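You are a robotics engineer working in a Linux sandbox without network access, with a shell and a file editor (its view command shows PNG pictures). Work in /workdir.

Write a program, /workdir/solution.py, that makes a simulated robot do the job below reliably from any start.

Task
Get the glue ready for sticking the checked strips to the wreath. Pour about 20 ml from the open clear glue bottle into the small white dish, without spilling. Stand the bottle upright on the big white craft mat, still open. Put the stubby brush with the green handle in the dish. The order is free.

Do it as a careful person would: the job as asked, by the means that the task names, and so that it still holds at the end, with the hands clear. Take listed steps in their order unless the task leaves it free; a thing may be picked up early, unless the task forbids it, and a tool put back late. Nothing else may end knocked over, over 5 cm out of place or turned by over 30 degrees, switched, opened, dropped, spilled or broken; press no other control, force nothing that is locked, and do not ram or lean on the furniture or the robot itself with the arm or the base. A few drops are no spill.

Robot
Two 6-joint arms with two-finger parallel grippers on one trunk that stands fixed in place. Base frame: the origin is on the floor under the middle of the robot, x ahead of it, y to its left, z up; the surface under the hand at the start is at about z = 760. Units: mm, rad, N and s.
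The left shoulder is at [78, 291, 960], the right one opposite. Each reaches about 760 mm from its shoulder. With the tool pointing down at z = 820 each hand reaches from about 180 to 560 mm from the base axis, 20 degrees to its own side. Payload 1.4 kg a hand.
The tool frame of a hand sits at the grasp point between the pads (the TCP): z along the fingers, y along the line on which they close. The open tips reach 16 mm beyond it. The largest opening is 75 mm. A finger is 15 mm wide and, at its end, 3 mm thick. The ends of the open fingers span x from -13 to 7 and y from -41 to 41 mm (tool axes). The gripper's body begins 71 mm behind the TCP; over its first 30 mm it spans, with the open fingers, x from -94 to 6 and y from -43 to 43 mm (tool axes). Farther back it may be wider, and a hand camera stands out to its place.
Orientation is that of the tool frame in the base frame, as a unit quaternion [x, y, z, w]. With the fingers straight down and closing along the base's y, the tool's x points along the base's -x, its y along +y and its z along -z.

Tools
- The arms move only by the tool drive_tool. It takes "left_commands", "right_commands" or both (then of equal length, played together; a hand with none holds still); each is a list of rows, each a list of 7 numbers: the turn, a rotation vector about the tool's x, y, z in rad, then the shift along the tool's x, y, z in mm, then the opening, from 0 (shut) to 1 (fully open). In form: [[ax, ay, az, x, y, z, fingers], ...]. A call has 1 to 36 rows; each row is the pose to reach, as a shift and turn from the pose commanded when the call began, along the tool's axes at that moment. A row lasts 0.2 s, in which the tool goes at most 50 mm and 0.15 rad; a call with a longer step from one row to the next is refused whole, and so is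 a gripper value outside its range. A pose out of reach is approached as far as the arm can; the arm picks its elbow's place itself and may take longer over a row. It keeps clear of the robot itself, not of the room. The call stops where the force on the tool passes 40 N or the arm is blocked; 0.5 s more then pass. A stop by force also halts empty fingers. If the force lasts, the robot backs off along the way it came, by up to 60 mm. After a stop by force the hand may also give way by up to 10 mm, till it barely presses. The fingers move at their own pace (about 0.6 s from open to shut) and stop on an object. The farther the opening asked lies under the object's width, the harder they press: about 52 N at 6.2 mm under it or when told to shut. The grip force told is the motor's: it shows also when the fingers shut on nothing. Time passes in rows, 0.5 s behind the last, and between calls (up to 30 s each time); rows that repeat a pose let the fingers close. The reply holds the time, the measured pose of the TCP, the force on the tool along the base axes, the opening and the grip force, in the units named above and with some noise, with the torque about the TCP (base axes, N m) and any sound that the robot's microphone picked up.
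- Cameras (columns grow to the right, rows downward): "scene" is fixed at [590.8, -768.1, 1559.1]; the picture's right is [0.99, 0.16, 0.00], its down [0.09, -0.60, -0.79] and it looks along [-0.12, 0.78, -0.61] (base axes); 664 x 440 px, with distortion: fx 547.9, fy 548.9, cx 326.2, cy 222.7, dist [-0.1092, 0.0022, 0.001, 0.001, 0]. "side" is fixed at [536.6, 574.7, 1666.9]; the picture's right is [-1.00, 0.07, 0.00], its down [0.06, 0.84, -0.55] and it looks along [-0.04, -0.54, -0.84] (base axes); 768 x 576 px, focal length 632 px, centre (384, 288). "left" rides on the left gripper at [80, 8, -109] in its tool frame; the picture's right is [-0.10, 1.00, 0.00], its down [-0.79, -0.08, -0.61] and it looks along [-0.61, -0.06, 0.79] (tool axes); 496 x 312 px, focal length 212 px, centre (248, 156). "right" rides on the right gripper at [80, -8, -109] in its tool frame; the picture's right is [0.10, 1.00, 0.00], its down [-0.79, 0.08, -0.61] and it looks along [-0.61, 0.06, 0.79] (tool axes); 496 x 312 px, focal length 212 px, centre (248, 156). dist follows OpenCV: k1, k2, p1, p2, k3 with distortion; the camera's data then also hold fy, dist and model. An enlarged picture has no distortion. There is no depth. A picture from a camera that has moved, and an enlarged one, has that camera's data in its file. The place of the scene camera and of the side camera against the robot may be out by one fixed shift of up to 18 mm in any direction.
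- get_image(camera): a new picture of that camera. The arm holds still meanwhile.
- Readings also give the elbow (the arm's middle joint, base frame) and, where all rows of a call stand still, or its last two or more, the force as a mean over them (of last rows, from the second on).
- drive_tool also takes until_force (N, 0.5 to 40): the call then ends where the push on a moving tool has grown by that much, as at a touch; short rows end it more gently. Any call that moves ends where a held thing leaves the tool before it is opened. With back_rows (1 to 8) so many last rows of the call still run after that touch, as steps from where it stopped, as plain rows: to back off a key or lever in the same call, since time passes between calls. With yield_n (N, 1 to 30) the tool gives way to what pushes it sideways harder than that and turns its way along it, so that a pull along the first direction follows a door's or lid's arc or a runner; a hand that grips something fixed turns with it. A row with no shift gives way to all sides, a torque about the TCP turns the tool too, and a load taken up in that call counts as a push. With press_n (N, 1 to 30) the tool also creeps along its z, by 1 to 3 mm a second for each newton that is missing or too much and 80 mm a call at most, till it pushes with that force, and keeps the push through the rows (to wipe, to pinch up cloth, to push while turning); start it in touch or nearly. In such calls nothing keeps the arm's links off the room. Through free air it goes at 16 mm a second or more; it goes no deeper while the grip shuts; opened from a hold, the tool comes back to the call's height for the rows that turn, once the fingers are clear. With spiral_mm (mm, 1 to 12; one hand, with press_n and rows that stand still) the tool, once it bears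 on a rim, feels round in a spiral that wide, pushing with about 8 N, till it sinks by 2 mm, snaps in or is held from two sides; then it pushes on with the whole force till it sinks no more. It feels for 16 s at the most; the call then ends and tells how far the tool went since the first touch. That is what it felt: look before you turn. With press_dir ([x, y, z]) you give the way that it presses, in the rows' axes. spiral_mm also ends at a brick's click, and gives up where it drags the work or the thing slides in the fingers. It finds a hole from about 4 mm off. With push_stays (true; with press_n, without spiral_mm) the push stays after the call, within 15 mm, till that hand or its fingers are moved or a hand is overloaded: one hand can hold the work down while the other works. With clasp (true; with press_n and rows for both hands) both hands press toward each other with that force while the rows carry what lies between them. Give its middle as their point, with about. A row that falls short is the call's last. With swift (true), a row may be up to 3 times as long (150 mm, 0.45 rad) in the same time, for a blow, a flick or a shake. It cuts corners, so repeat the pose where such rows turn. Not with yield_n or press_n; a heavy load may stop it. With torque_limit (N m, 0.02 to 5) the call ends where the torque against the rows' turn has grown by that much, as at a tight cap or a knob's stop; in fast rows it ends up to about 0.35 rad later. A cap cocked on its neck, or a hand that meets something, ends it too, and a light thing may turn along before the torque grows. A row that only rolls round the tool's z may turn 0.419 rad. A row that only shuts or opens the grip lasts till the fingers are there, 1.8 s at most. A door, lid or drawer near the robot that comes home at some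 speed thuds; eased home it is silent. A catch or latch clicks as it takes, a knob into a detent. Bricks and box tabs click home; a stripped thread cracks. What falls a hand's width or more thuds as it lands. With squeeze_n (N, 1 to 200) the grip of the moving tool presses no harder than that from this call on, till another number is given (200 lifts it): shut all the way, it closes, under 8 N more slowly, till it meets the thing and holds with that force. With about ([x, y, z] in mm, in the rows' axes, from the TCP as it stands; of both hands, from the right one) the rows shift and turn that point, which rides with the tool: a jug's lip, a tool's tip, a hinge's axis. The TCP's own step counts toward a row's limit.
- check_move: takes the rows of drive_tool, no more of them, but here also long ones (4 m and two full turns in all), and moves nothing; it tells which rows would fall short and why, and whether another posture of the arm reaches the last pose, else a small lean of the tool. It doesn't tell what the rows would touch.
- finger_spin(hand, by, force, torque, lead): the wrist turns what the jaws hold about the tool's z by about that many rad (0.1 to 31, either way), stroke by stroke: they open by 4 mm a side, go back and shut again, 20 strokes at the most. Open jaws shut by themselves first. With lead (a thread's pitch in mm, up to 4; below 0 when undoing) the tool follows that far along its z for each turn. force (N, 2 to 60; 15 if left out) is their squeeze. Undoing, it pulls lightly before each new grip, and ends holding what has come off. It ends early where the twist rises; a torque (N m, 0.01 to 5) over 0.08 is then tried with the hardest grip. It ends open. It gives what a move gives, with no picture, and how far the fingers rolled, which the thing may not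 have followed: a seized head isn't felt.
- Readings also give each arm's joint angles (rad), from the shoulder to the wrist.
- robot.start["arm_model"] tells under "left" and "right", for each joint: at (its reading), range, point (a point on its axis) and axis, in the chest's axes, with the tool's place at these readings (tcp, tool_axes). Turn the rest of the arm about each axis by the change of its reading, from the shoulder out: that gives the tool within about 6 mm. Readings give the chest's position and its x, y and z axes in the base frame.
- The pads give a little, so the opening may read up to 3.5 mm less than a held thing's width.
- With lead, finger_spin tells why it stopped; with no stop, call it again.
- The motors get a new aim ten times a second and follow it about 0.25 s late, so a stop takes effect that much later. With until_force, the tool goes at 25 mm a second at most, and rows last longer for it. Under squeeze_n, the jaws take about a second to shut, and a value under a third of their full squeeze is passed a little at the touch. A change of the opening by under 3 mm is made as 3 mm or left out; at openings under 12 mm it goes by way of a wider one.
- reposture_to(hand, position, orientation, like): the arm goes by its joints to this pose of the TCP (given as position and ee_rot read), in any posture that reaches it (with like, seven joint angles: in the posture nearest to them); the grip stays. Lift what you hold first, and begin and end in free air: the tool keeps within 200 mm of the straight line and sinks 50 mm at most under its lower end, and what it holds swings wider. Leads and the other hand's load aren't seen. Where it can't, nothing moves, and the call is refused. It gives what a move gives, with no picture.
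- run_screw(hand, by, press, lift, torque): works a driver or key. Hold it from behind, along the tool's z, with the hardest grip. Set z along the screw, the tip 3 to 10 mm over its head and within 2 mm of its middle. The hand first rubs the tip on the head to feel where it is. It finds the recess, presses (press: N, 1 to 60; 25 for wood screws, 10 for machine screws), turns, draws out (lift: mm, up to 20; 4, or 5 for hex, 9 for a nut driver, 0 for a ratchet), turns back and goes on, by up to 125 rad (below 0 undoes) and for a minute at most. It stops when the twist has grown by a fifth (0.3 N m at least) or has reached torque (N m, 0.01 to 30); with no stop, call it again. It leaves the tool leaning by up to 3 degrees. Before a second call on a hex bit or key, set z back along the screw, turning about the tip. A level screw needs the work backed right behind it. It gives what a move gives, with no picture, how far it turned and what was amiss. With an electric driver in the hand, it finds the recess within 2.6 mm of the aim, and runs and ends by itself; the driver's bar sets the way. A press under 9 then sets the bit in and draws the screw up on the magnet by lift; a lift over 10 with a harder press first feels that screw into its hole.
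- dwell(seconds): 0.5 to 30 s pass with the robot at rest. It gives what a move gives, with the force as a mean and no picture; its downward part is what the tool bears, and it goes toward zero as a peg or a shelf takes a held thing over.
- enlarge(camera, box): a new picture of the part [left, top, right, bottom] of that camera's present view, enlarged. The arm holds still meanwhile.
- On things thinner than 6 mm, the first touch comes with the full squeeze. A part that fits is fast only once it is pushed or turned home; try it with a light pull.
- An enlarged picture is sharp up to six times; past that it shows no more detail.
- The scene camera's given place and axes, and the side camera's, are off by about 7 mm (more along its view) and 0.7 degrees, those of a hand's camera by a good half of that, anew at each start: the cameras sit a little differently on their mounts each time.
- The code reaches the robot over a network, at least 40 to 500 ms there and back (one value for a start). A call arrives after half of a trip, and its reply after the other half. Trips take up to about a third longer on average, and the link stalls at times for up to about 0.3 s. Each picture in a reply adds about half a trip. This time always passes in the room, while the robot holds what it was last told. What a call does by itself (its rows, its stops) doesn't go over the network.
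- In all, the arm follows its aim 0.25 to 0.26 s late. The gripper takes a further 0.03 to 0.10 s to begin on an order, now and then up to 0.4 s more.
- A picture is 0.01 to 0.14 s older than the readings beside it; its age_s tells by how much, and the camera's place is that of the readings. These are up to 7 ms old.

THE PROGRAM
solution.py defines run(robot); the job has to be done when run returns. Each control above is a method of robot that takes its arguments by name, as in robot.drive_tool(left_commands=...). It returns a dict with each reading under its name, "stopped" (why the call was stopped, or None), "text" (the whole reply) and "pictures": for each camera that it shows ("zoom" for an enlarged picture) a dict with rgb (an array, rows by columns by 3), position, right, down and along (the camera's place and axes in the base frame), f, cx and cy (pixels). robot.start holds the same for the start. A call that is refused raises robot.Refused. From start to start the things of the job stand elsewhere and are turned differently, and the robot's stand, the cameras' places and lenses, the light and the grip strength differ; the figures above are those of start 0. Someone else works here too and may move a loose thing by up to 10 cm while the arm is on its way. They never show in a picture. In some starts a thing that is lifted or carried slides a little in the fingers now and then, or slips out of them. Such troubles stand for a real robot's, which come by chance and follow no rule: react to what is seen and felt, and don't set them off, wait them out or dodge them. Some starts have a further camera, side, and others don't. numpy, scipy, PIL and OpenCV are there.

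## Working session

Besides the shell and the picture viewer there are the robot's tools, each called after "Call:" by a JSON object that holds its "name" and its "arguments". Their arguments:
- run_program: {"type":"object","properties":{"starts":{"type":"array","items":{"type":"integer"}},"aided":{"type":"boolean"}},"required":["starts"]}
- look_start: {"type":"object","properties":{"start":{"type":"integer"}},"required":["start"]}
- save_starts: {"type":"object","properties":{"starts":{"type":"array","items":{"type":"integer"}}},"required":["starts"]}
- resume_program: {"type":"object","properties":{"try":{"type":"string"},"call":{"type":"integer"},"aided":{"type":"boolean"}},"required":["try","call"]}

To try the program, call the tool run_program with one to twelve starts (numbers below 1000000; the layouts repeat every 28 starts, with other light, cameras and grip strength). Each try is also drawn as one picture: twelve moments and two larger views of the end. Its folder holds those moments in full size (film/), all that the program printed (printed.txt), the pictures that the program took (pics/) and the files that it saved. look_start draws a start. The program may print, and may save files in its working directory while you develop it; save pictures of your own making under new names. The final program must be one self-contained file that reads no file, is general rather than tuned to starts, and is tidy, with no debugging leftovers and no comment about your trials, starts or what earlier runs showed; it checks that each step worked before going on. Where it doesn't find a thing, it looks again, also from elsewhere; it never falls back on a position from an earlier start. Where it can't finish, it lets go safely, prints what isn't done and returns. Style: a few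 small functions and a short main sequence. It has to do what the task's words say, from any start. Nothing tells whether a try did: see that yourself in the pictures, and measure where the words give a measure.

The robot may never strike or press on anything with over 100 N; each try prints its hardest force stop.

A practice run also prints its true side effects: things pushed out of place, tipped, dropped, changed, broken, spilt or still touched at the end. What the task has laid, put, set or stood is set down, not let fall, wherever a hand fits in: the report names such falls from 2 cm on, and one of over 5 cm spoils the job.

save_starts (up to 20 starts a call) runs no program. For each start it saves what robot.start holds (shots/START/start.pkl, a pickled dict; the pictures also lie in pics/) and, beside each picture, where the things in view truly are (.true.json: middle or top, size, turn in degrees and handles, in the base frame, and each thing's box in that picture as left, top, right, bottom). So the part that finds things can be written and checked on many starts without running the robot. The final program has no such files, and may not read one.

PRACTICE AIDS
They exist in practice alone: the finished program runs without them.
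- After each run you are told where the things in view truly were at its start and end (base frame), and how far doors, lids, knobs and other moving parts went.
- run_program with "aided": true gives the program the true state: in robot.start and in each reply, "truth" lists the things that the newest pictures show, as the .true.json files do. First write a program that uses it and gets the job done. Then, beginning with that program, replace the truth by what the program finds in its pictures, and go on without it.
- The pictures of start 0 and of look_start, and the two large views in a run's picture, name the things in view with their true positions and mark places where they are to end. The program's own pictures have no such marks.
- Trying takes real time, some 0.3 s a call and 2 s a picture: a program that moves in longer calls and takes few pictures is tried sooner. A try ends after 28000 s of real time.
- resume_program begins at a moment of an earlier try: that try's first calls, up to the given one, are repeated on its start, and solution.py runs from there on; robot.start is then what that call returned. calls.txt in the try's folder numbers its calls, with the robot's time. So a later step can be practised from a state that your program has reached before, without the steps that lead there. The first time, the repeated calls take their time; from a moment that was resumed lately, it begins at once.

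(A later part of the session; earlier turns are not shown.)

```bash
cd /workdir && cat src/c_arm.py
```

```text
# ---------------------------------------------------------------- the arms and what they have seen

GRIP_WIDTHS = {'bottle': (34, 50), 'brush': (8, 36)}
THING_BALLS = {'bottle': np.array([[0, 0, 20, 23], [0, 0, 50, 23], [0, 0, 80, 22], [0, 0, 106, 12]]),
               'brush': np.array([[-8, 0, 7, 14], [18, 0, 7, 14], [42, 0, 7, 14]]),
               'dish': np.c_[DISH_RADIUS * bearing(np.arange(12) * np.pi / 6) + DISH_HEIGHT * Z, np.ones(12)]}


def loaded_hand(name, hold):
    thing = THING_BALLS[name]
    return np.vstack([hand_balls(GRIP_WIDTHS[name][1] - 5), np.c_[carry(inv(hold), thing[:, :3]), thing[:, 3]]])


def liking(ease):
    """More ease is better, but ever less so."""
    return np.minimum(ease, 25 * np.tanh(ease / 25))


class Arm:
    """One arm: its measured pose, the pose it was last told, what it holds, and the poses it could not reach."""

    def __init__(self, robot, side):
        self.robot, self.side = robot, side
        self.opening, self.balks = WIDE_OPEN, []
        self.held = self.hold = self.taken_at = self.taken_width = None
        self.read(robot.start)
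        self.aim, self.camera = self.pose, carry_camera(inv(self.pose), robot.start['pictures'][side])

    def read(self, reply):
        self.pose = at(reply[f'{self.side}_position'])
        self.pose[:3, :3] = Rotation.from_quat(reply[f'{self.side}_ee_rot']).as_matrix()
        self.width = reply[f'{self.side}_gripper_width']

    def here(self):
        """The measured place with the told axes; starting every move from it takes out the sag."""
        return at(origin(self.pose) - origin(self.aim)) @ self.aim

    def play(self, poses, **options):
        """Drives through the poses in one call, and tells whether the last was reached."""
        steps = inv(self.here()) @ np.vstack([paced(between(self.here(), poses[0]), 45), poses[1:]])
        rows = np.c_[Rotation.from_matrix(steps[:, :3, :3]).as_rotvec(), origin(steps), [self.opening / WIDE_OPEN] * len(steps)]
        reply = self.robot.drive_tool(**{f'{self.side}_commands': rows.tolist()}, **options)
        self.read(reply)
        miss, limited = norm(origin(poses[-1] - self.pose)), 'out of reach' in reply['text']
        astray = angle_between(poses[-1], self.pose) > np.radians(4) and not limited
        self.aim = self.pose if reply['stopped'] or astray and not options else poses[-1]
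        if self.held and (self.width < GRIP_WIDTHS[self.held][0] or 'left the tool' in reply['text']):
            name, self.held = self.held, None
            raise Trouble(f'the {name} left the fingers')
        arrived = not reply['stopped'] and miss < (16 if limited else 50)
        if limited and not arrived and not reply['stopped']:
            self.balks.append(poses[-1])
        return arrived

    def follow(self, path, stride):
        poses = paced(path, stride)
        for part in np.array_split(poses, len(poses) // 25 + 1):
            if not self.play(part):
                raise Trouble(f'the {self.side} arm was held up')

    def glide(self, goal, stride=15):
        self.follow(between(self.here(), goal), stride)

    def settle(self, goal, tolerance, stride=10):
        """Goes straight to the goal and nudges the tool till the readings agree."""
        for _ in range(4):
            self.glide(goal, stride)
            if norm(origin(self.pose) - origin(goal)) < tolerance:
                return

    def rise(self, height):
        """Lifts a lower tool straight up to this height over the table, as far as the arm can."""
        lack = TABLE + height - origin(self.pose)[2]
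        if lack > 20:
            self.play(paced(between(self.here(), at(lack * Z) @ self.here()), 12))

    def press(self, poses, **options):
        """Drives through the poses while the tool creeps down till it bears lightly on something."""
        return self.play(poses, press_n=3, press_dir=(-Z @ self.aim[:3, :3]).tolist(), **options)

    def touch_down(self, depth):
        """Lowers the tool, by about this depth at most, till it sinks no more."""
        lowest = origin(self.pose)[2] - depth
        while origin(self.pose)[2] > lowest:
            before = origin(self.pose)[2]
            self.press(np.array([self.here()] * 18))
            if origin(self.pose)[2] > before - 2:
                return
        raise Trouble('nothing was felt under the hand')

    def open(self, opening=WIDE_OPEN):
        self.opening, self.held = opening, None
        self.play(self.here()[None])

    def grip(self, name, hold):
        self.opening = 0
        if name == 'brush':
            self.press(np.array([self.here()] * 12), squeeze_n=5)
        else:
            self.play(self.here()[None], squeeze_n=25)
        narrowest, widest = GRIP_WIDTHS[name]
        if not narrowest < self.width < widest:
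            raise Trouble(f'the fingers missed the {name}')
        self.held, self.hold, self.taken_at, self.taken_width = name, hold, self.here() @ inv(hold), self.width

    def losing_grip(self):
        return self.width < self.taken_width - 1.8

    def look(self):
        return self.robot.get_image(camera=self.side)['pictures'][self.side]

    def body(self):
        """Balls that fill the hand and what it holds."""
        return loaded_hand(self.held, self.hold) if self.held else hand_balls(self.opening)


class Bench:
    """The robot and its chart of the table. The hands find the charted things shifted by the offset."""

    def __init__(self, robot):
        self.robot = robot
        self.arms = [Arm(robot, side) for side in SHOULDERS]
        self.things, self.obstacles, self.offset, self.eye = {}, {}, np.zeros(3), np.zeros(3)
        self.poured, self.tipped, self.dry_floor, self.brush_arm = 0., 0., None, None
        self.misses, self.setbacks = 0, 0

    def place(self, name):
        return at(self.offset) @ self.things[name]

    def ease(self, arm, tools, body, floor=-50):
        """The mm that each tool pose leaves to the joints' limits, the robot, the table and what is on it."""
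        joints, play = inverse(arm.side, tools)
        for balk in arm.balks:
            play = np.minimum(play, norm((tools - balk) @ [0, 0, 100, 1], axis=-1) - 30)
        within = play > 0
        if not within.any():
            return play - 20
        centres = np.hstack([carry(tools[within], body[:, :3]), forward(arm.side, joints[within])[1]])
        radii = np.r_[body[:, 3], 34, 40, 42, 34, 34, 45]
        fingertips, forearm = np.arange(len(radii)) < 4, np.arange(len(radii)) >= len(radii) - 3
        charted = centres - self.offset
        height = charted[..., 2] - TABLE
        gaps = [from_crossbar(centres) - 5 * fingertips, height - floor, height + 50 * fingertips]
        gaps += [norm((centres - shoulder)[..., :2], axis=-1) - 50 + 500 * forearm for shoulder in SHOULDERS.values()]
        for name, (distance, top) in self.obstacles.items():
            above = height - top + 70 * fingertips * (name == 'clutter')
            gaps.append(np.hypot(look_up(distance, charted), np.maximum(above, 0)))
        gaps = np.vstack([(np.array(gaps) - radii).min(-1), 1.5 * play[within]])
        play = play - 20
        play[within] = -4 * np.logaddexp.reduce(-gaps / 4)
        return play

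    def view(self, arm, name, tools):
        """The share of the thing that the hand camera would see from each tool pose."""
        marks, body = carry(inv(tools) @ self.place(name), THING_BALLS[name][:, :3]), arm.body()
        middle = np.array([arm.camera['cx'], arm.camera['cy']])
        seen = (np.abs(project(arm.camera, marks) - middle) < middle - 16).all(-1)
        for share in np.linspace(.3, 1, 20):
            points = arm.camera['position'] + share * (marks - arm.camera['position'])
            seen &= (norm(points[..., None, :] - body[:, :3], axis=-1) > body[:, 3]).all(-1)
            seen &= from_crossbar(carry(tools, points)) > 6
        return seen.mean(-1)

    def viewpoints(self, arm, name, near):
        """Takes the hand in turn to three places round about this pose, those that show the thing best."""
        shifts = mesh(np.arange(-90, 91, 15), np.arange(-90, 91, 15), [0, 20])
        tools = at(shifts) @ near
        view = ndimage.uniform_filter(self.view(arm, name, tools).reshape(13, 13, 2), (3, 3, 1)).ravel()
        merit = 80 * view + 3 * np.minimum(self.ease(arm, tools, arm.body()), 10) - norm(shifts, axis=1) / 3
        for _ in range(3):
            self.travel(arm, tools[merit.argmax()])
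            yield arm.look()
            merit[norm(shifts - shifts[merit.argmax()], axis=1) < 50] = -np.inf

    def travel(self, arm, goal):
        """Takes the tool to the goal by the joints, bending the way round whatever is near."""
        share = np.linspace(0, 1, 241)[:, None, None]
        bulges = np.random.default_rng(0).normal(size=(500, 6)) * np.linspace(0, .7, 500)[:, None]
        start, end = inverse(arm.side, arm.here())[0], inverse(arm.side, goal)[0]
        ways = start + share * (end - start) + 4 * share * (1 - share) * bulges
        tools = forward(arm.side, ways[::10])[0]
        ease = self.ease(arm, tools, arm.body(), CAP_HEIGHT if arm.held else BOTTLE_HEIGHT)
        if arm.held == 'bottle':
            ease = np.minimum(ease, 3 * (58 - np.degrees(np.arccos(np.clip((tools @ inv(arm.hold))[..., 2, 2], -1, 1)))))
        slack = 100 * share[::10, 0]
        lack = (np.minimum(np.minimum(ease[0] + slack, ease[-1] + slack[::-1]), 30) - ease).max(0)
        best = (lack + 8 * norm(bulges, axis=1) + (arm.held == 'brush') * origin(tools)[..., 2].mean(0) / 3).argmin()
        if lack[best] > 25:
            raise Trouble(f'the {arm.side} arm has no clear way')
        arm.follow(forward(arm.side, ways[:, best])[0], 25 if arm.held else 36)

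    def park(self, arm):
        """Swings an empty arm up and back beside its shoulder, out of the cameras' sight."""
        rest = forward(arm.side, np.array([1.9 * np.sign(SHOULDERS[arm.side][1]), -.2, 2, 1.15, 0, 0]))[0]
        if not arm.held and norm(origin(arm.pose) - origin(rest)) > 40:
            arm.rise(180)
            self.travel(arm, rest)

    def fixed_views(self):
        for arm in self.arms:
            self.park(arm)
        for camera in sorted({'scene', 'side'} & set(self.robot.start['pictures'])):
            yield self.robot.get_image(camera=camera)['pictures'][camera]

    def hand_views(self):
        for arm in self.arms:
            outward = np.sign(SHOULDERS[arm.side][1])
            for yaw in [] if arm.held else [.9, .2, -.5]:
                self.travel(arm, forward(arm.side, np.array([outward * yaw, .15, 1.35, 1.4, 0, 0]))[0])
                yield arm.look()
            self.park(arm)

    def survey(self, *names):
        """Finds the things and charts the table, with the hand cameras too if the fixed ones aren't sure."""
        pictures, frames, sureness, thorough = [], [], [], self.misses % 3 == 2
        for views in self.fixed_views, self.hand_views:
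            for picture in views():
                found = [FINDERS[name][0](picture) for name in names]
                pictures.append(picture)
                frames.append([frame for frame, _ in found])
                sureness.append([score / FINDERS[name][1] for name, (_, score) in zip(names, found)])
                if min(sureness[-1]) > 1.25 and not thorough:
                    break
            missing = [name for name, sure in zip(names, np.max(sureness, 0)) if sure < 1]
            if not missing and not thorough:
                break
        for arm in self.arms:
            self.park(arm)
        if missing:
            raise Trouble(f'the {missing[0]} was not found')
        main = np.min(sureness, 1).argmax()
        sources = np.where(sureness[main] >= np.maximum(.7 * np.max(sureness, 0), 1), main, np.argmax(sureness, 0))
        self.things = {name: frames[sources[k]][k] for k, name in enumerate(names)}
        trusted = not self.misses and np.allclose(self.eye, pictures[main]['position'])
        self.offset, self.eye = SAG * Z + trusted * self.offset * (X + Y), pictures[main]['position']
        self.obstacles = {'clutter': (distance_from(find_clutter(pictures[main])), CLUTTER_HEIGHT)}
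        self.chart_caps(pictures[main])
        if 'mat' not in names:
            self.fence()

    def fence(self):
        """Charts the bottle and the dish as things to keep clear of."""
        for name, radius, top in ('bottle', BOTTLE_RADIUS + 10, BOTTLE_HEIGHT), ('dish', DISH_RADIUS, DISH_HEIGHT):
            self.obstacles[name] = norm(GROUND - origin(self.things[name]), axis=-1) - radius, top

    def chart_caps(self, picture):
        caps = find_caps(picture)
        for name, middle, radius in ('bottle', 0, 25), ('dish', 0, 45), ('brush', 18, 38):
            if name in self.things:
                caps &= norm(GROUND - origin(self.things[name] @ at(middle * X)), axis=-1) > radius
        known = self.obstacles.get('caps', (np.inf,))[0]
        self.obstacles['caps'] = np.minimum(known, distance_from(caps) - 5), CAP_HEIGHT

    def sight(self, arm, name, reach, near=None):
        """Finds a thing again with the hand camera, from here or from near a pose; gives the picture and its frame."""
        expected, least = self.place(name), {'bottle': .55, 'dish': .65, 'brush': .45}[name]
        for picture in [arm.look()] if near is None else self.viewpoints(arm, name, near):
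            if name == 'brush':
                frame, score = find_brush(picture, self.offset[2])
            else:
                frame, score = locate(picture, bottle_outline if name == 'bottle' else dish_outline, expected, (reach, reach, 24), 7)
            if score > least and norm(origin(frame) - origin(expected)) < 1.5 * reach:
                self.rechart(name, frame)
                if not arm.held and reach > 40:
                    self.chart_caps(carry_camera(at(-self.offset), picture))
                if name == 'brush' and norm(origin(frame) - origin(self.place('dish'))) < 150:
                    self.rechart_dish(picture)
                return picture, frame
        self.misses += 1
        raise Trouble(f'the {name} is not where it was seen')

    def rechart(self, name, frame):
        """Takes the way from a thing's charted place to this frame as more offset or, if it is too long, as a move."""
        anchor = at({'bottle': PURPLE_BAND, 'dish': DISH_HEIGHT, 'brush': 0}[name] * Z)
        shift = origin(frame @ anchor) - origin(self.place(name) @ anchor)
        moved = shift * (X + Y) * (norm((self.offset + shift)[:2]) > 42)
        self.offset = self.offset + shift - moved
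        if name == 'bottle':
            self.offset[2] = np.clip(self.offset[2], SAG - 12, SAG + 16)
        self.things[name] = at(-self.offset) @ frame if name == 'brush' else at(moved) @ self.things[name]

    def rechart_dish(self, picture):
        """Moves the dish on the chart to where a hand's picture shows it, if it does."""
        frame, score = locate(picture, dish_outline, self.place('dish'), (30, 30, 4))
        if score > .75:
            self.things['dish'] = at((origin(frame) - origin(self.place('dish'))) * (X + Y)) @ self.things['dish']
            self.fence()

    def whim(self, count):
        """Small random costs, so that a step that keeps failing is tried in other ways."""
        return np.random.default_rng(self.setbacks).random(count) * 5 * (self.setbacks > 1)

    def rate(self, arm, name, ways, body):
        """The ease and the merit of each way, given as a row of tool poses in the thing's frame."""
        tools = self.place(name) @ ways
        ease = self.ease(arm, tools, body).min(1)
        return ease, liking(ease) - 20 * (1 - self.view(arm, name, tools[:, :3]).mean(1))

    def hover(self, arm, name, ways, body, cost=0):
        """Takes the best way to its first pose and looks, till the choice stands; gives the way's number."""
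        choice = None
        for _ in range(4):
            ease, merit = self.rate(arm, name, ways, body)
            merit -= cost + self.whim(len(merit))
            if choice is not None and (ease[choice] > 12 or merit[choice] > merit.max() - 3):
                break
            choice = merit.argmax()
            self.sight(arm, name, 52, self.place(name) @ ways[choice, 0])
        self.misses = 0
        if ease[choice] < -14:
            raise Trouble(f'the {name} is out of reach')
        return choice
```

```bash
cd /workdir && cat src/d_steps.py src/e_main.py
```

```text
# ---------------------------------------------------------------- the bottle

HEADINGS = np.arange(0, 360, 7.5)
POURING_HOLDS = [(at(66 * Z) @ turn(Y, 90 + pitch) @ turn(Z, 180), cost) for pitch, cost in ((42, 1), (46, 0), (50, 1), (54, 3), (58, 6))]
MOVING_HOLDS = [(at(height * Z) @ turn(Y, 90 + pitch), 2)
                for pitch, height in ((20, 78), (26, 76), (33, 72), (42, 68), (72, 70), (90, 70), (108, 70))]
POURS = mesh(HEADINGS, [-40, -20, 0, 20, 40], [0, 10])
POUR_COSTS = np.abs(POURS[:, 1]) / 12 + POURS[:, 2] / 2
ENTRY_TILT, REST_TILT, FIRST_TILT, STEEPEST = 40, 66, 76, 106
ML_PER_DEGREE, ML_ABOVE_LIP = 4.3, 11.


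def standing_ways(hold):
    """For each heading the tool hovering, before, on and lifting a standing bottle."""
    before = hold @ at(-65 * Z)
    camera_below = hold[2, 0] < -.5
    hovering = at(70 * Z) @ hold @ at(-130 * Z) @ turn(Y, 14) if camera_below else at(75 * Z) @ before
    return turn(Z, HEADINGS)[:, None] @ np.array([hovering, before, hold, at(60 * Z) @ hold])


def pouring(pours, tilts):
    """The bottle in the dish's frame, mouth over the dish, for each pour (heading, skew, shortfall) and tilt."""
    heading, skew, shortfall = pours.T[..., None]
    tilts = np.asarray(tilts, float)
    sin, cos = np.sin(np.radians(tilts)), np.cos(np.radians(tilts))
    height = np.maximum(68 + 37 * np.maximum(cos, 0), np.interp(tilts, [40, 60], [68, 34]) + BOTTLE_RADIUS * sin + BOTTLE_HEIGHT * cos)
    mouth = (np.interp(tilts, [40, 66, 76], [0, 8, 4]) - shortfall)[..., None] * X + height[:, None] * Z
    return turn(Z, heading) @ at(mouth) @ turn(Y, tilts) @ turn(Z, -skew) @ at(-BOTTLE_HEIGHT * Z)


def pouring_ways(hold):
    return pouring(POURS, [ENTRY_TILT, 60, 80, 98]) @ hold


def free_spots(bench, on_mat):
    """Bare places on the chart to stand the bottle, on the mat or else near the dish, and the mm to spare at each."""
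    spots = (GROUND[::7, ::7] if on_mat else GROUND[::14, ::14]).reshape(-1, 3)
    room = np.minimum(look_up(bench.obstacles['clutter'][0], spots) + 8, look_up(bench.obstacles['caps'][0], spots))
    inside = (MAT_SIZE / 2 - np.abs(carry(inv(bench.things['mat']), spots)[:, :2])).min(1)
    from_dish = norm(spots - origin(bench.things['dish']), axis=1)
    room = np.min([room, from_dish - 45, inside if on_mat else np.minimum(np.abs(inside), 350 - from_dish)], 0)
    return at(spots[room > 42]), (room[room > 42] - 38) * .7


def standing_ease(bench, arm, hold, spots):
    """The ease for each spot and heading."""
    return bench.ease(arm, at(bench.offset) @ spots[:, None, None] @ standing_ways(hold), hand_balls(WIDE_OPEN)).min(2)


def best_spots(bench, arm, hold, spots, room):
    return liking(np.minimum(standing_ease(bench, arm, hold, spots).max(1), room))


def plan_bottle(bench, pour):
    """Chooses arm and hold; with them a spot to move the bottle to first, if the job can't be done from where it is."""
    options = [(arm, hold, cost) for arm in bench.arms for hold, cost in POURING_HOLDS + MOVING_HOLDS]
    whims, mat = bench.whim(len(options)), free_spots(bench, True)
    costs = np.array([cost for _, _, cost in options]) + whims
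    taking = np.array([bench.rate(arm, 'bottle', standing_ways(hold), hand_balls(WIDE_OPEN))[1].max() for arm, hold, _ in options])
    finishing = np.full(len(options), -99.)
    for k, (arm, hold, _) in enumerate(options):
        camera_above = hold[2, 0] > .5
        if camera_above or not pour:
            finishing[k] = best_spots(bench, arm, hold, *mat).max(initial=-99)
        if camera_above and pour:
            ease = bench.ease(arm, bench.place('dish') @ pouring_ways(hold), loaded_hand('bottle', hold)).min(1)
            finishing[k] = min(finishing[k], (liking(ease) - POUR_COSTS).max() + 5)
    direct = np.minimum(taking, finishing) - costs
    if direct.max() < 8:
        spots, room = free_spots(bench, False)
        standing = np.array([best_spots(bench, arm, hold, spots, room) for arm, hold, _ in options])
        onward = (np.minimum(standing, finishing[:, None]) - costs[:, None]).max(0)
        moving = np.minimum(np.minimum(standing, onward), taking[:, None]) + (standing + onward) / 10 - 3 - whims[:, None]
        if moving.max(initial=-99) > direct.max() + 4:
            k, spot = np.unravel_index(moving.argmax(), moving.shape)
            return *options[k][:2], spots[[spot]]
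    return *options[direct.argmax()][:2], None


def fit_hold(arm, picture, reach):
    """The likeness, swing and hold that fit best for a bottle that has slid (x, y, z) or swung about the pads."""
    steps = mesh(*[np.arange(-half, half + 1, step) for half, step in zip(reach, (1.5, 1.5, 3, 3))])
    for width, step in (1.6, .55), (1.1, .2), (1, 0):
        holds = at(origin(arm.hold) + steps[:, :3]) @ turn(Y, steps[:, 3]) @ at(-origin(arm.hold)) @ arm.hold
        against_gravity = np.maximum(-steps[:, 3], 0)
        fits = likeness(picture, edges(picture, width), held_bottle_outline, arm.pose @ inv(holds)) - .012 * against_gravity
        best = (fits - (steps / reach) ** 2 @ [.06, .015, .045, .015]).argmax()
        steps = steps[best] + step * mesh(*[np.arange(-3, 4)] * 4)
    return fits[best], steps[0, 3], holds[best]


def check_hold(arm, picture):
    """Corrects the hold on the bottle by the picture, and gives the degrees by which the bottle has swung."""
    near, far = fit_hold(arm, picture, (4.5, 3, 6, 15)), fit_hold(arm, picture, (12, 7.5, 21, 9))
    fit, swing, hold = far if far[0] > near[0] + .06 else near
    if fit < .6:
        return 0
    arm.hold = hold
    return swing


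def still_firm(arm, first):
    """Whether the pads are still on the bottle's barrel, and it has slid and swung little since the first hold."""
    on_barrel = not arm.losing_grip() and origin(arm.hold)[2] < 80
    return on_barrel and norm(origin(arm.hold - first)) < 16 and np.degrees(angle_between(arm.hold, first)) < 15


def take_bottle(bench, arm, hold):
    ways = standing_ways(hold)
    _, before, grasp, _ = ways[bench.hover(arm, 'bottle', ways, hand_balls(WIDE_OPEN))]
    for height in 40, 0:
        arm.glide(at(height * Z) @ bench.place('bottle') @ before)
        bench.sight(arm, 'bottle', 24)
    arm.glide(bench.place('bottle') @ before)
    arm.settle(bench.place('bottle') @ grasp, 4)
    arm.grip('bottle', hold)
    check_hold(arm, arm.look())
    arm.glide(at(65 * Z) @ arm.here(), 8)
    if arm.losing_grip():
        raise Trouble('the bottle is slipping')


def set_bottle_down(bench, arm, spots, room):
    """Stands the bottle on the easiest of the spots, and sees it upright there before leaving."""
    ease, room = liking(standing_ease(bench, arm, arm.hold, spots)), liking(room)[:, None]
    if ease.max(initial=-99) < -12:
        raise Trouble('no place for the bottle is within reach')
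    spot, heading = np.unravel_index((np.minimum(ease, room) + (ease + room) / 4).argmax(), ease.shape)
    bench.things['bottle'] = spots[spot]
    bench.travel(arm, bench.place('bottle') @ standing_ways(arm.hold)[heading, 3])
    check_hold(arm, arm.look())
    hovering, before, grasp, _ = bench.place('bottle') @ standing_ways(arm.hold)[heading]
    arm.glide(at(30 * Z) @ grasp, 8)
    arm.touch_down(70)
    landing = at(origin(arm.pose) - origin(grasp))
    arm.open()
    bench.offset = bench.offset + origin(landing)
    arm.glide(landing @ before, 8)
    arm.glide(landing @ hovering)
    bench.sight(arm, 'bottle', 24)


def fetch_bottle(bench, pour):
    """Finds the bottle, moves it within reach if need be, and takes it; gives the arm that holds it."""
    for _ in range(3):
        bench.survey('bottle', 'dish', 'mat')
        arm, hold, spot = plan_bottle(bench, pour)
        take_bottle(bench, arm, hold)
        if spot is None:
            return arm
        set_bottle_down(bench, arm, spot, np.zeros(1))
    raise Trouble('the bottle could not be brought within reach')


def tip_bottle(bench, arm, pour, tilts):
    return (bench.place('dish') @ pouring(pour[None], tilts) @ arm.hold)[0]


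def measure_glue(bench, picture, dish):
    """The ml in the dish: by how much of its floor is white at first, and then by the level."""
    whiteness, volume = gauge(picture, dish)
    if not np.isfinite(whiteness + volume):
        raise Trouble("the dish's floor is out of sight")
    if bench.dry_floor is None:
        bench.dry_floor = whiteness
    wet = np.clip((whiteness - bench.dry_floor - .04) / .35, 0, 1)
    return max(volume, 4 * wet) if wet > .3 or bench.poured > 4 else 4 * wet


def further_tilt(gain, length, lacking):
    """Degrees to add for the next dip. A full dip gives about a 36th of the square of the ml that lie above the lip."""
    above = 6 * np.sqrt(gain / length)
    return (gain + max(lacking / PORTION, .3) * (ML_ABOVE_LIP - above)) / ML_PER_DEGREE


def dip(bench, arm, pour, rest, tilt, length):
    """Tips the bottle from its rest for a moment; gives the ml that came out and the degrees it swung in the fingers."""
    tilts = np.r_[np.linspace(rest, tilt, 9)[1:], [tilt] * round(15 * length), np.linspace(tilt, rest - 4, 9)[1:], rest]
    if not arm.play(tip_bottle(bench, arm, pour, tilts)):
        raise Trouble('the pour was held up')
    arm.read(bench.robot.dwell(seconds=2))
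    picture, dish = bench.sight(arm, 'dish', 24)
    gain = max(measure_glue(bench, picture, dish) - bench.poured, 0)
    bench.poured += gain
    return gain, check_hold(arm, picture)


def pour_glue(bench):
    """Tips the bottle over the dish in ever shorter dips, and measures the glue in the dish after each."""
    arm = fetch_bottle(bench, True)
    first, pour = arm.hold, POURS[bench.hover(arm, 'dish', pouring_ways(arm.hold), arm.body(), POUR_COSTS)]
    check_hold(arm, arm.look())
    if not still_firm(arm, first):
        raise Trouble('the bottle has slid in the fingers')
    arm.glide(tip_bottle(bench, arm, pour, [ENTRY_TILT])[0])
    arm.follow(tip_bottle(bench, arm, pour, np.linspace(ENTRY_TILT, REST_TILT, 99)), 18)
    picture, dish = bench.sight(arm, 'dish', 24)
    bench.poured = measure_glue(bench, picture, dish)
    rest, tilt = REST_TILT - check_hold(arm, picture), max(FIRST_TILT + bench.poured / ML_PER_DEGREE, bench.tipped - 6)
    while bench.poured < PORTION - .5 and tilt < STEEPEST and still_firm(arm, first):
        length = np.clip((PORTION - bench.poured) / 16, .35, 1)
        gain, swing = dip(bench, arm, pour, rest, tilt, length)
        rest, tilt, step = rest - swing, tilt - swing, further_tilt(gain, length, PORTION - bench.poured)
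        bench.tipped = tilt if gain > 1.2 * length else max(bench.tipped, tilt)
        tilt = min(bench.tipped + step, tilt + max(step, swing / 2, 2))
    arm.follow(tip_bottle(bench, arm, pour, np.linspace(rest, ENTRY_TILT, 99)), 18)
    if bench.poured < PORTION - 1.5:
        raise Trouble(f'the bottle has to be taken anew, at {bench.poured:.0f} ml')


def bottle_is_on_mat(bench):
    bench.survey('bottle', 'dish', 'mat')
    foot = origin(inv(bench.things['mat']) @ bench.things['bottle'])
    return (MAT_SIZE / 2 - np.abs(foot[:2])).min() > BOTTLE_RADIUS + 4


def stand_bottle(bench):
    """Stands the bottle on the mat, and checks from outside that all of its foot is on it."""
    arm = next((arm for arm in bench.arms if arm.held == 'bottle'), None)
    if arm or not bottle_is_on_mat(bench):
        set_bottle_down(bench, arm or fetch_bottle(bench, False), *free_spots(bench, True))
        if not bottle_is_on_mat(bench):
            raise Trouble('the bottle is not on the mat')


# ---------------------------------------------------------------- the brush

BRUSH_OPENING, AJAR = 64., 50.
PINCHES = mesh([-20, 0, 20], [-14, -7, 0, 7, 14], [55, 70, 85, 100, 115], [0, 180])
BRUSH_HOLDS = (at([-4.5, 0, 8]) @ turn(Z, PINCHES[:, 0]) @ turn(X, PINCHES[:, 1]) @ turn(Y, 90 + PINCHES[:, 2])
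               @ turn(Z, PINCHES[:, 3]) @ at([2, 0, -10]))
CAMERA_HEIGHTS = carry(BRUSH_HOLDS, np.array([[80, 0, -109]]))[:, 0, 2]
BRUSH_COSTS = np.abs(PINCHES[:, :3] - [0, 0, 85]) @ [.3, .7, .08] + np.maximum(110 - CAMERA_HEIGHTS, 0) / 6
BRUSH_WAYS = lifted(BRUSH_HOLDS, 135, 45, 0)
DRAWS = mesh([-10, 4, 18, 32, 46], HEADINGS[::3], [10, 25, 38, 50], [0, 90, 270])
PRESSING = at(np.outer(DRAWS[:, 0], X) + 14 * Z) @ turn(Z, DRAWS[:, 1]) @ at(5 * X)
DRAW_SHIFTS = -80 * PRESSING[:, :3, 0]
DRAW_WAYS = (np.stack([PRESSING @ at([-40, 0, 125]), PRESSING @ at([-10, 0, 45]), PRESSING, at(DRAW_SHIFTS) @ PRESSING], 1)
             @ (turn(Y, 180 - DRAWS[:, 2]) @ turn(Z, DRAWS[:, 3]) @ at(-16 * Z))[:, None])
DRAW_COSTS = np.abs(DRAWS - [4, 0, 0, 0]) @ [.15, 0, .1, 0]
LAYS = mesh([0, 34], HEADINGS)
LAY_WAYS = np.stack([turn(Z, LAYS[:, 1]) @ at([10, 0, height]) @ turn(Y, slant) @ at(-52 * X)
                     for height, slant in ((70, LAYS[:, 0]), (74, 34), (6, 34))], 1)
LAY_COSTS = LAYS[:, 0] / 5
OVER_DISH = (turn(Z, HEADINGS[::2])[:, None] @ turn(Y, [-15, 0, 20, 40]) @ at([-15, 0, 160]) @ turn(Y, 180)).reshape(-1, 1, 4, 4)


def aligned(hold):
    """The hold once the shutting fingers have turned the brush square to them."""
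    return turn(Z, np.degrees(np.arctan(hold[0, 1] / hold[1, 1]))) @ hold


def brush_room(bench, brushes):
    """The mm to spare for the fingers round the handle, for charted places of the brush."""
    beside = np.min([look_up(bench.obstacles[name][0], origin(brushes)) for name in ('dish', 'bottle')], 0)
    return np.minimum(beside - 44, (from_crossbar(origin(brushes @ at(17 * X)) + bench.offset + 60 * Z) - 42) / 2)


def draw_brush_clear(bench):
    """Presses on the brush with shut fingertips and draws it to where there is room to take it."""
    ends, body = bench.things['brush'] @ at(DRAW_SHIFTS), hand_balls(0)
    reach = np.min([norm(origin(ends) - shoulder, axis=1) for shoulder in SHOULDERS.values()], 0)
    room = np.min([brush_room(bench, ends), look_up(bench.obstacles['caps'][0], origin(ends)) - 30, (600 - reach) / 2], 0)
    costs = DRAW_COSTS - np.minimum(room, 35)
    arm = max(bench.arms, key=lambda arm: (bench.rate(arm, 'brush', DRAW_WAYS, body)[1] - costs).max())
    arm.opening = 0
    way = DRAW_WAYS[bench.hover(arm, 'brush', DRAW_WAYS, body, costs)]
    arm.glide(bench.place('brush') @ way[1])
    bench.sight(arm, 'brush', 24)
    _, _, pressing, drawn = bench.place('brush') @ way
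    arm.settle(at(25 * Z) @ pressing, 3)
    arm.touch_down(60)
    arm.press(paced(between(arm.here(), at(origin(drawn) - origin(pressing)) @ arm.here()), 5))
    arm.rise(90)


def plan_brush(bench, arm):
    """How good this arm's best hold on the brush is, and what each hold costs by the time it is in the dish."""
    in_dish = bench.place('dish') @ LAY_WAYS[:len(HEADINGS), 1:]
    laying = [bench.ease(arm, in_dish @ aligned(hold), hand_balls(40)).min(1).max() for hold in BRUSH_HOLDS]
    costs = BRUSH_COSTS + np.maximum(8 - np.array(laying), 0)
    return (bench.rate(arm, 'brush', BRUSH_WAYS, hand_balls(BRUSH_OPENING))[1] - costs).max(), arm, costs


def reach_brush(bench):
    """Brings an open hand over the brush, after drawing it clear of whatever is too near; gives arm and hold."""
    for least_ease in 3, -3, -9, -14:
        bench.survey('brush', 'dish', 'bottle')
        if brush_room(bench, bench.things['brush']) > 10:
            _, arm, costs = max((plan_brush(bench, arm) for arm in bench.arms), key=lambda plan: plan[0])
            arm.opening = BRUSH_OPENING
            hold = BRUSH_HOLDS[bench.hover(arm, 'brush', BRUSH_WAYS, arm.body(), costs)]
            tools = bench.place('brush') @ lifted(hold, 45, 0)
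            ease, view = bench.ease(arm, tools, arm.body()).min(), bench.view(arm, 'brush', tools).min()
            if ease > least_ease and view > .6 and brush_room(bench, bench.things['brush']) > 0:
                return arm, hold
            bench.park(arm)
        draw_brush_clear(bench)
    raise Trouble('there is no room to take the brush')


def straddle_brush(bench, arm, hold):
    """Feels for the table on both sides of the brush's handle, and centres the fingers on it."""
    arm.glide(at(45 * Z) @ bench.place('brush') @ hold)
    bench.sight(arm, 'brush', 24)
    for _ in range(3):
        arm.settle(at(28 * Z) @ bench.place('brush') @ hold, 2.5)
        arm.touch_down(65)
        height = (origin(arm.pose) - origin(bench.place('brush') @ hold))[2]
        bench.offset[2] += height + 2 - BRUSH_OPENING / 2 * abs(hold[2, 1])
        grasp = bench.sight(arm, 'brush', 16)[1] @ hold
        if abs(origin(inv(grasp) @ arm.pose)[1]) < 11:
            break
    arm.settle(at((origin(arm.pose) - origin(grasp)) * Z) @ grasp, 6)


def take_brush(bench):
    """Lifts the brush by its handle, gently, and gives the arm that holds it."""
    arm, hold = reach_brush(bench)
    straddle_brush(bench, arm, hold)
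    arm.opening = AJAR
    arm.touch_down(25)
    arm.grip('brush', aligned(hold))
    arm.settle(at(60 * Z) @ arm.here(), 20, 8)
    return arm


def check_pinch(arm, picture):
    """Corrects the hold on the brush by how far aside, askew and back the picture shows it between the fingers."""
    chart = at([450, 0, TABLE])
    seen, score = find_brush(carry_camera(chart @ arm.hold, {**arm.camera, 'rgb': picture['rgb']}))
    error = inv(chart) @ seen
    if score > .55 and norm(origin(error)) < 24 and angle_between(chart, seen) < np.radians(35):
        arm.hold = at(max(origin(error)[0], 0) * X) @ inv(error) @ arm.hold


def lay_brush(bench, arm):
    """Carries the brush low and, if there is room, level; lays it with its bristles in the glue and its handle on the rim."""
    check_pinch(arm, arm.look())
    _, above, lying = LAY_WAYS[bench.hover(arm, 'dish', LAY_WAYS @ arm.hold, hand_balls(40), LAY_COSTS)]
    check_pinch(arm, bench.sight(arm, 'dish', 24, bench.place('dish') @ above @ arm.hold)[0])
    above, lying = bench.place('dish') @ np.array([above, lying]) @ arm.hold
    arm.glide(above)
    arm.settle(at(44 * Z) @ lying, 4)
    arm.glide(at(14 * Z) @ lying, 6)
    arm.settle(at(5 * Z) @ lying, 8, 4)
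    arm.open(AJAR)
    arm.glide(at(45 * Z) @ arm.here(), 6)
    arm.rise(160)


def brush_is_in_dish(bench, arm):
    """Whether the handle shows within the dish's rim, seen from above."""
    way = OVER_DISH[bench.rate(arm, 'dish', OVER_DISH, arm.body())[1].argmax(), 0]
    picture, dish = bench.sight(arm, 'dish', 40, bench.place('dish') @ way)
    rim = origin(dish @ at(DISH_HEIGHT * Z))
    teal = GROUND[brush_colours(picture, rim[2] - TABLE)[0]]
    return (norm((teal - rim)[:, :2], axis=1) < DISH_RADIUS - 4).sum() * CELL ** 2 > 120


def put_brush(bench):
    """Puts the brush in the dish, unless it has got there in an earlier attempt."""
    if bench.brush_arm:
        bench.survey('dish', 'bottle')
        if brush_is_in_dish(bench, bench.brush_arm):
            return
    bench.brush_arm = None
    arm = bench.brush_arm = take_brush(bench)
    lay_brush(bench, arm)
    if not brush_is_in_dish(bench, arm):
        raise Trouble('the brush is not in the dish')
# ---------------------------------------------------------------- the job

def put_bottle_back(bench, arm):
    """Brings a tipped bottle back up, and stands it where it was taken from or else on a bare place."""
    axis = (arm.pose @ inv(arm.hold))[:3, 2]
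    upright = turn(np.cross(axis, Z), max(np.degrees(np.arccos(min(axis[2], 1))) - ENTRY_TILT, 0))
    arm.play(paced(between(arm.here(), at(origin(arm.pose) + 40 * Z) @ upright @ at(-origin(arm.pose)) @ arm.here()), 20))
    arm.rise(130)
    spots, room = free_spots(bench, False)
    home = at((origin(arm.taken_at) - bench.offset) * (X + Y) + TABLE * Z)
    set_bottle_down(bench, arm, np.vstack([spots, [home]]), np.r_[np.minimum(room, 0), 25])


def put_brush_back(bench, arm):
    arm.rise(130)
    bench.travel(arm, at(65 * Z) @ arm.taken_at @ arm.hold)
    arm.glide(at(28 * Z) @ arm.taken_at @ arm.hold, 8)
    arm.touch_down(60)


def clear_hands(bench):
    """Leaves both hands empty, open and parked."""
    for arm in bench.arms:
        if arm.held:
            (put_bottle_back if arm.held == 'bottle' else put_brush_back)(bench, arm)
        if not arm.opening:
            arm.open(AJAR if arm.width < GRIP_WIDTHS['bottle'][0] else WIDE_OPEN)
        bench.park(arm)
        arm.opening = WIDE_OPEN


def attempt(bench, step):
    """Tries a step till it works, twelve times at most, clearing the hands after each mishap."""
    for setbacks in range(12):
        try:
            bench.setbacks = setbacks
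            step(bench)
            return True
        except (Trouble, bench.robot.Refused) as trouble:
            print(f'{step.__name__}: {trouble}')
            if step is not clear_hands:
                attempt(bench, clear_hands)
    return False


def run(robot):
    bench = Bench(robot)
    for step in pour_glue, stand_bottle, put_brush, clear_hands:
        if not attempt(bench, step):
            print('Not done:', step.__name__.replace('_', ' '))
    print(f'The dish holds about {bench.poured:.1f} ml of glue.')
```

View /workdir/v/a.png

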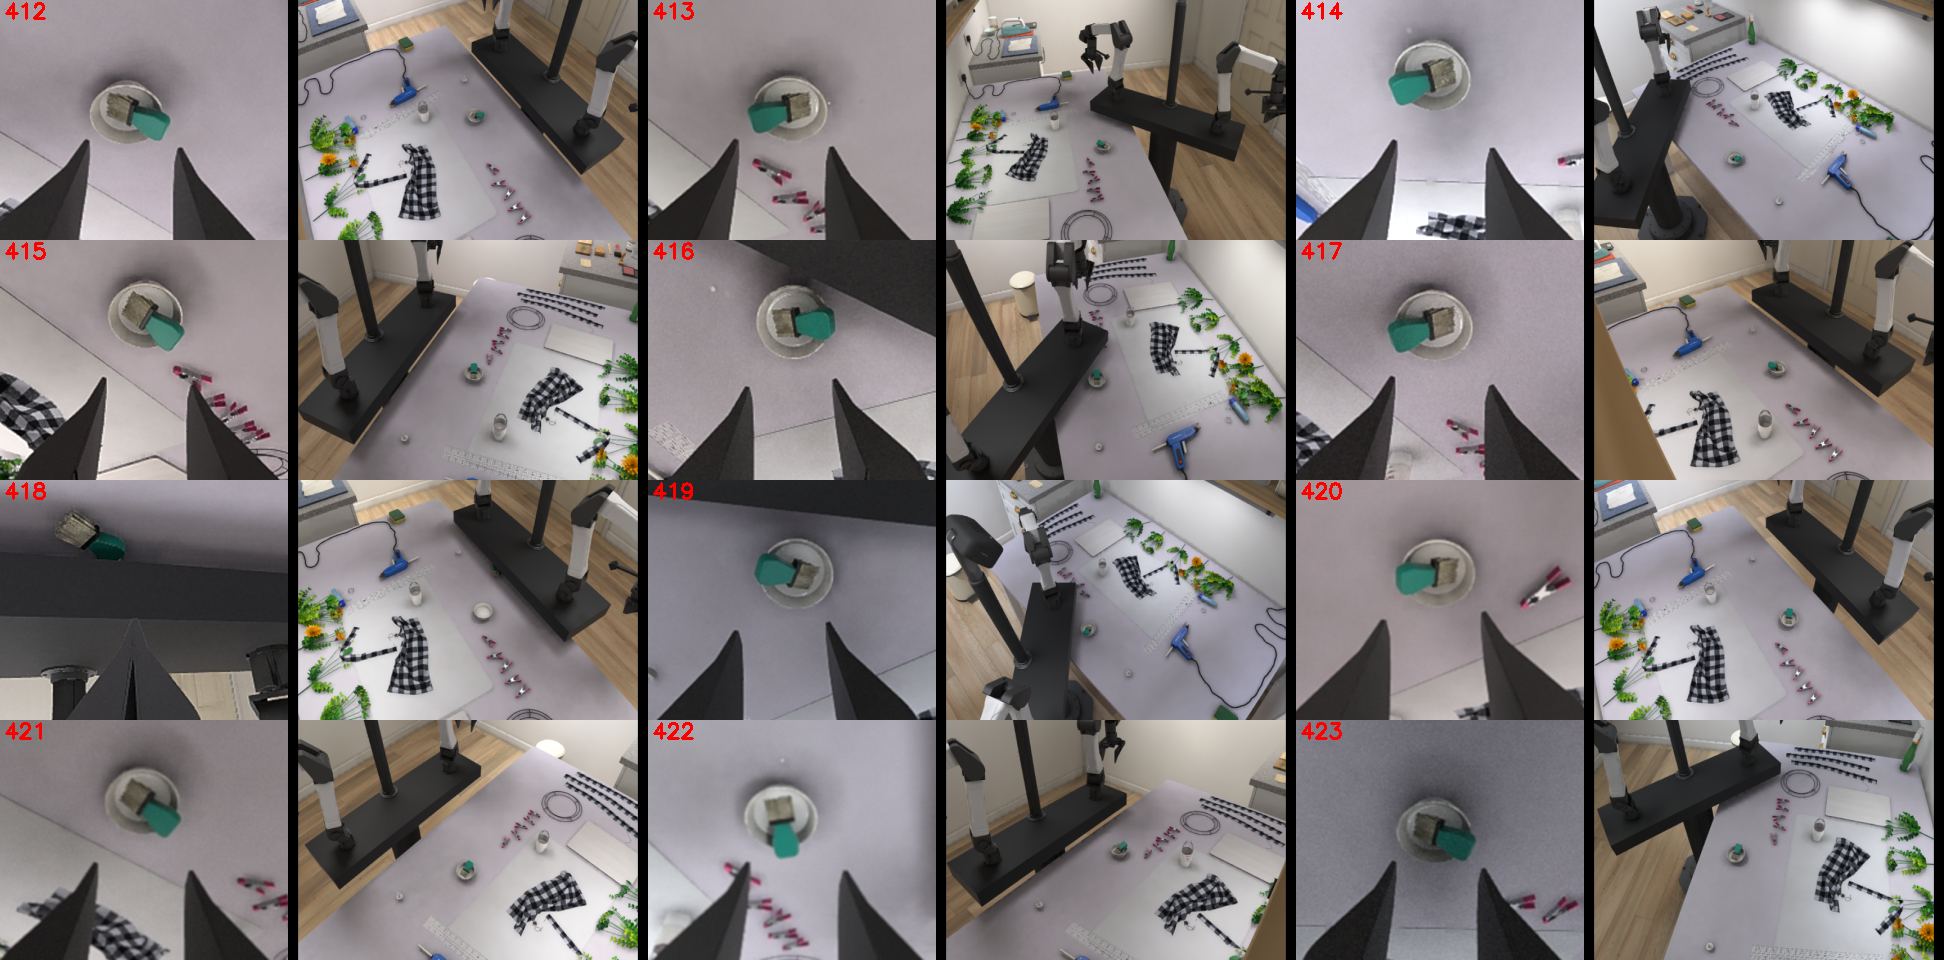

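```bash
cd /workdir && ls runs/041_start417 runs/041_start417/film; ls runs/041_start417/pics | grep png | tr '\n' ' '; echo; ls runs/041_start418/pics | grep png | tr '\n' ' '; echo; ls runs/041_start416/pics | grep png | tr '\n' ' '; cat src/a_geometry.py
```

```text
runs/041_start417:
calls.txt
film
film.png
pics
printed.txt
solution.py

runs/041_start417/film:
00_0s.png
01_19s.png
02_48s.png
03_69s.png
04_107s.png
05_145s.png
06_195s.png
07_231s.png
08_280s.png
09_315s.png
10_383s.png
11_430s.png
000_left.png 000_right.png 000_scene.png 000_side.png 004_scene.png 008_left.png 011_left.png 013_left.png 020_left.png 025_left.png 026_left.png 031_left.png 035_left.png 039_left.png 043_left.png 047_left.png 051_left.png 055_left.png 059_left.png 063_left.png 067_left.png 071_left.png 075_left.png 079_left.png 083_left.png 087_left.png 090_left.png 095_left.png 103_left.png 127_scene.png 128_scene.png 131_right.png 133_right.png 138_scene.png 141_right.png 144_right.png 148_right.png 154_right.png 157_right.png 159_right.png 170_right.png 
000_left.png 000_right.png 000_scene.png 000_side.png 004_scene.png 007_right.png 009_right.png 012_right.png 017_right.png 025_right.png 026_right.png 030_right.png 034_right.png 038_right.png 042_right.png 046_right.png 050_right.png 054_right.png 058_right.png 062_right.png 066_right.png 070_right.png 074_right.png 078_right.png 082_right.png 086_right.png 089_right.png 093_right.png 097_right.png 100_right.png 104_right.png 107_right.png 111_right.png 119_right.png 123_scene.png 124_scene.png 126_right.png 128_right.png 139_scene.png 142_left.png 144_left.png 147_left.png 152_scene.png 155_right.png 160_scene.png 163_right.png 165_right.png 168_right.png 174_scene.png 177_right.png 182_scene.png 185_left.png 187_left.png 192_scene.png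 195_left.png 201_scene.png 204_left.png 210_scene.png 214_left.png 220_scene.png 224_left.png 226_left.png 231_scene.png 234_right.png 238_scene.png 241_right.png 243_right.png 245_right.png 247_right.png 249_right.png 256_scene.png 259_left.png 
000_left.png 000_right.png 000_scene.png 000_side.png 005_scene.png 006_side.png 012_left.png 014_left.png 017_left.png 023_left.png 028_left.png 030_left.png 031_left.png 036_left.png 040_left.png 044_left.png 048_left.png 052_left.png 056_left.png 060_left.png 064_left.png 068_left.png 072_left.png 076_left.png 080_left.png 084_left.png 087_left.png 094_left.png 102_left.png 104_scene.png 105_side.png 106_scene.png 107_side.png 108_scene.png 109_side.png 113_left.png 115_left.png 117_left.png 121_scene.png 122_side.png 123_scene.png 124_side.png 128_left.png 130_left.png 132_left.png 135_scene.png 136_side.png 138_left.png 140_left.png 143_left.png 146_right.png 148_right.png 151_right.png 153_scene.png 154_side.png 156_left.png 158_left.png 161_left.png 164_right.png 166_right.png 169_right.png 172_left.png 174_left.png 179_left.png 184_left.png 186_left.png 189_left.png 198_left.png """Pours 20 ml of glue into the dish, stands the bottle on the mat and puts the brush in the dish.

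Lengths are in mm. A pose is a 4 x 4 frame, and a hold is the tool's frame within a thing's frame.
"""
import cv2
import numpy as np
from numpy.linalg import inv, norm
from scipy import ndimage
from scipy.spatial.transform import Rotation

X, Y, Z = np.eye(3)
TABLE = 760.
PORTION = 20.
BOTTLE_RADIUS, BOTTLE_HEIGHT, PURPLE_BAND = 22.5, 116., 66.
BOTTLE_PROFILE = [82, 94, 98, 104.5, 107], [22.5, 19.6, 18, 12, 10.2]
DISH_RADIUS, DISH_HEIGHT = 37.3, 28.5
MAT_SIZE = np.array([638., 429.])
CLUTTER_HEIGHT, CAP_HEIGHT = 28., 38.

SHOULDERS = {'left': np.array([60., 300, 960]), 'right': np.array([60., -300, 960])}
UPPER_ARM, FOREARM, WRIST, ELBOW_OFFSET = 264., 252.2, 74., .2402
JOINT_RANGE = np.array([[-2.5, -1.536, .035, -1.536, -1.536, -2.059], [2.5, 2.059, 3.054, 1.536, 1.536, 2.059]])
CROSSBAR_MIDDLE, CROSSBAR_HALF = np.array([45., 0, 827]), np.array([115., 436, 37])
WIDE_OPEN, SAG = 75., 6.


class Trouble(Exception):
    """A step did not work."""


# ---------------------------------------------------------------- frames and kinematics

def at(position):
    """Frames that only shift."""
    frame = np.tile(np.eye(4), np.shape(position)[:-1] + (1, 1))
    frame[..., :3, 3] = position
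    return frame


def turn(axis, degrees):
    """Frames that only turn."""
    frame = np.tile(np.eye(4), (np.size(degrees), 1, 1))
    frame[:, :3, :3] = Rotation.from_rotvec(np.outer(np.radians(degrees), axis)).as_matrix()
    return frame.reshape(np.shape(degrees) + (4, 4))


def origin(frame):
    return frame[..., :3, 3]


def carry(frame, points):
    """Points of a frame in the coordinates that the frame is given in."""
    return points @ np.swapaxes(frame[..., :3, :3], -1, -2) + origin(frame)[..., None, :]


def angle_between(frame, other):
    return Rotation.from_matrix((inv(frame) @ other)[..., :3, :3]).magnitude()


def lifted(poses, *heights):
    """Each of the poses at each of the heights above it."""
    return at(np.outer(heights, Z)) @ poses[..., None, :, :]


def bearing(angle):
    return np.stack([np.cos(angle), np.sin(angle), np.zeros_like(angle)], -1)


def mesh(*axes):
    """Every combination of the values, one to a row."""
    return np.stack(np.meshgrid(*axes, indexing='ij'), -1).reshape(-1, len(axes))


def inverse(side, tool):
    """Joint angles for tool poses, and the play left to the limits (mm of reach, 0.01 rad of a joint)."""
    x, y, z = (tool[..., :3, k] for k in range(3))
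    hand = origin(tool) - 166.3 * z - 44 * x - SHOULDERS[side]
    yaw = np.arctan2(hand[..., 1], hand[..., 0])
    out = bearing(yaw)
    swing = np.arcsin(np.clip(z[..., 1] * out[..., 0] - z[..., 0] * out[..., 1], -1, 1))
    dip = (np.arctan2(-z[..., 2], (z * out).sum(-1)) + 2) % (2 * np.pi) - 2
    ahead = norm(hand[..., :2], axis=-1) - 20 - WRIST * np.cos(dip)
    above = hand[..., 2] + WRIST * np.sin(dip)
    span = np.hypot(ahead, above)
    bend = np.arccos(np.clip((span ** 2 - UPPER_ARM ** 2 - FOREARM ** 2) / (2 * UPPER_ARM * FOREARM), -1, 1))
    lift = np.arctan2(ahead, above) - np.arctan2(FOREARM * np.sin(bend), UPPER_ARM + FOREARM * np.cos(bend))
    under = -np.sin(dip)[..., None] * out - np.cos(dip)[..., None] * Z
    roll = np.arctan2(-(y * under).sum(-1), (x * under).sum(-1))
    elbow = bend + ELBOW_OFFSET
    joints = np.stack([yaw, lift, elbow, dip + np.pi / 2 - lift - elbow, swing, roll], -1)
    play = 100 * np.minimum(joints - JOINT_RANGE[0], JOINT_RANGE[1] - joints).min(-1)
    return joints, np.minimum(play, UPPER_ARM + FOREARM - span)


def forward(side, joints):
    """Tool poses for joint angles, and the middles of six balls round the elbow, forearm and wrist."""
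    yaw, lift, bend, flex, swing, roll = np.moveaxis(joints, -1, 0)
    out = bearing(yaw)

    def link(lean):
        return np.sin(lean)[..., None] * out + np.cos(lean)[..., None] * Z

    elbow = SHOULDERS[side] + 20 * out + UPPER_ARM * link(lift)
    wrist = elbow + FOREARM * link(lift + bend - ELBOW_OFFSET)
    lean = lift + bend + flex
    hand = wrist + WRIST * link(lean)
    tool = (at(hand) @ turn(Z, np.degrees(yaw)) @ turn(Y, np.degrees(lean)) @ turn(X, -np.degrees(swing))
            @ turn(Z, np.degrees(roll)) @ at([44, 0, 166.3]))
    forearm = [wrist + share * (elbow - wrist) for share in (0, .3, .65, 1)]
    return tool, np.stack([hand, hand + 58 * link(lean - np.pi / 2), *forearm], -2)


def hand_balls(opening):
    """Rows of x, y, z and radius that fill the hand, the four at the fingertips first."""
    finger = np.array([[-3, 3, 10, 7], [-5, 8, -12, 13], [-8, 13, -45, 17], [-35, 10, -40, 16],
                       [-65, 9, -52, 13], [-90, 9, -52, 12]]) + [0, opening / 2, 0, 0]
    half = np.vstack([finger, [[-15, 27, -82, 26], [-72, 27, -82, 26]]])
    middle = [[-44, 0, -115, 34], [25, 0, -113, 12], [55, 0, -113, 12], [86, 0, -118, 21]]
    return np.vstack([np.hstack([half, half * [1, -1, 1, 1]]).reshape(-1, 4), middle])


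def from_crossbar(points):
    """How far points are from the bar that carries the robot's shoulders."""
    return norm(np.maximum(np.abs(points - CROSSBAR_MIDDLE) - CROSSBAR_HALF, 0), axis=-1)


def behind_crossbar(eye, points):
    """Whether the crossbar comes between the eye and the points."""
    low, high = ((CROSSBAR_MIDDLE + side * (CROSSBAR_HALF + 8) - eye) / (points - eye + 1e-6) for side in (-1, 1))
    return np.minimum(low, high).max(-1).clip(0) < np.maximum(low, high).min(-1).clip(None, 1)


def between(start, goal):
    """Close-set poses along the straight way."""
    share = np.linspace(0, 1, 200)
    twist = Rotation.from_matrix(start[:3, :3].T @ goal[:3, :3]).as_rotvec()
    return at(share[:, None] * (origin(goal) - origin(start))) @ start @ turn(twist, np.degrees(share))


def paced(path, stride):
    """Thins close-set poses to steps of at most this many mm, with a radian counting as 350."""
    length = np.cumsum(np.maximum(norm(origin(path[1:] - path[:-1]), axis=1), 350 * angle_between(path[1:], path[:-1])))
    marks = np.linspace(0, length[-1], int(length[-1] / stride) + 2)[1:]
    return path[1:][np.searchsorted(length, marks - 1e-9)]
```

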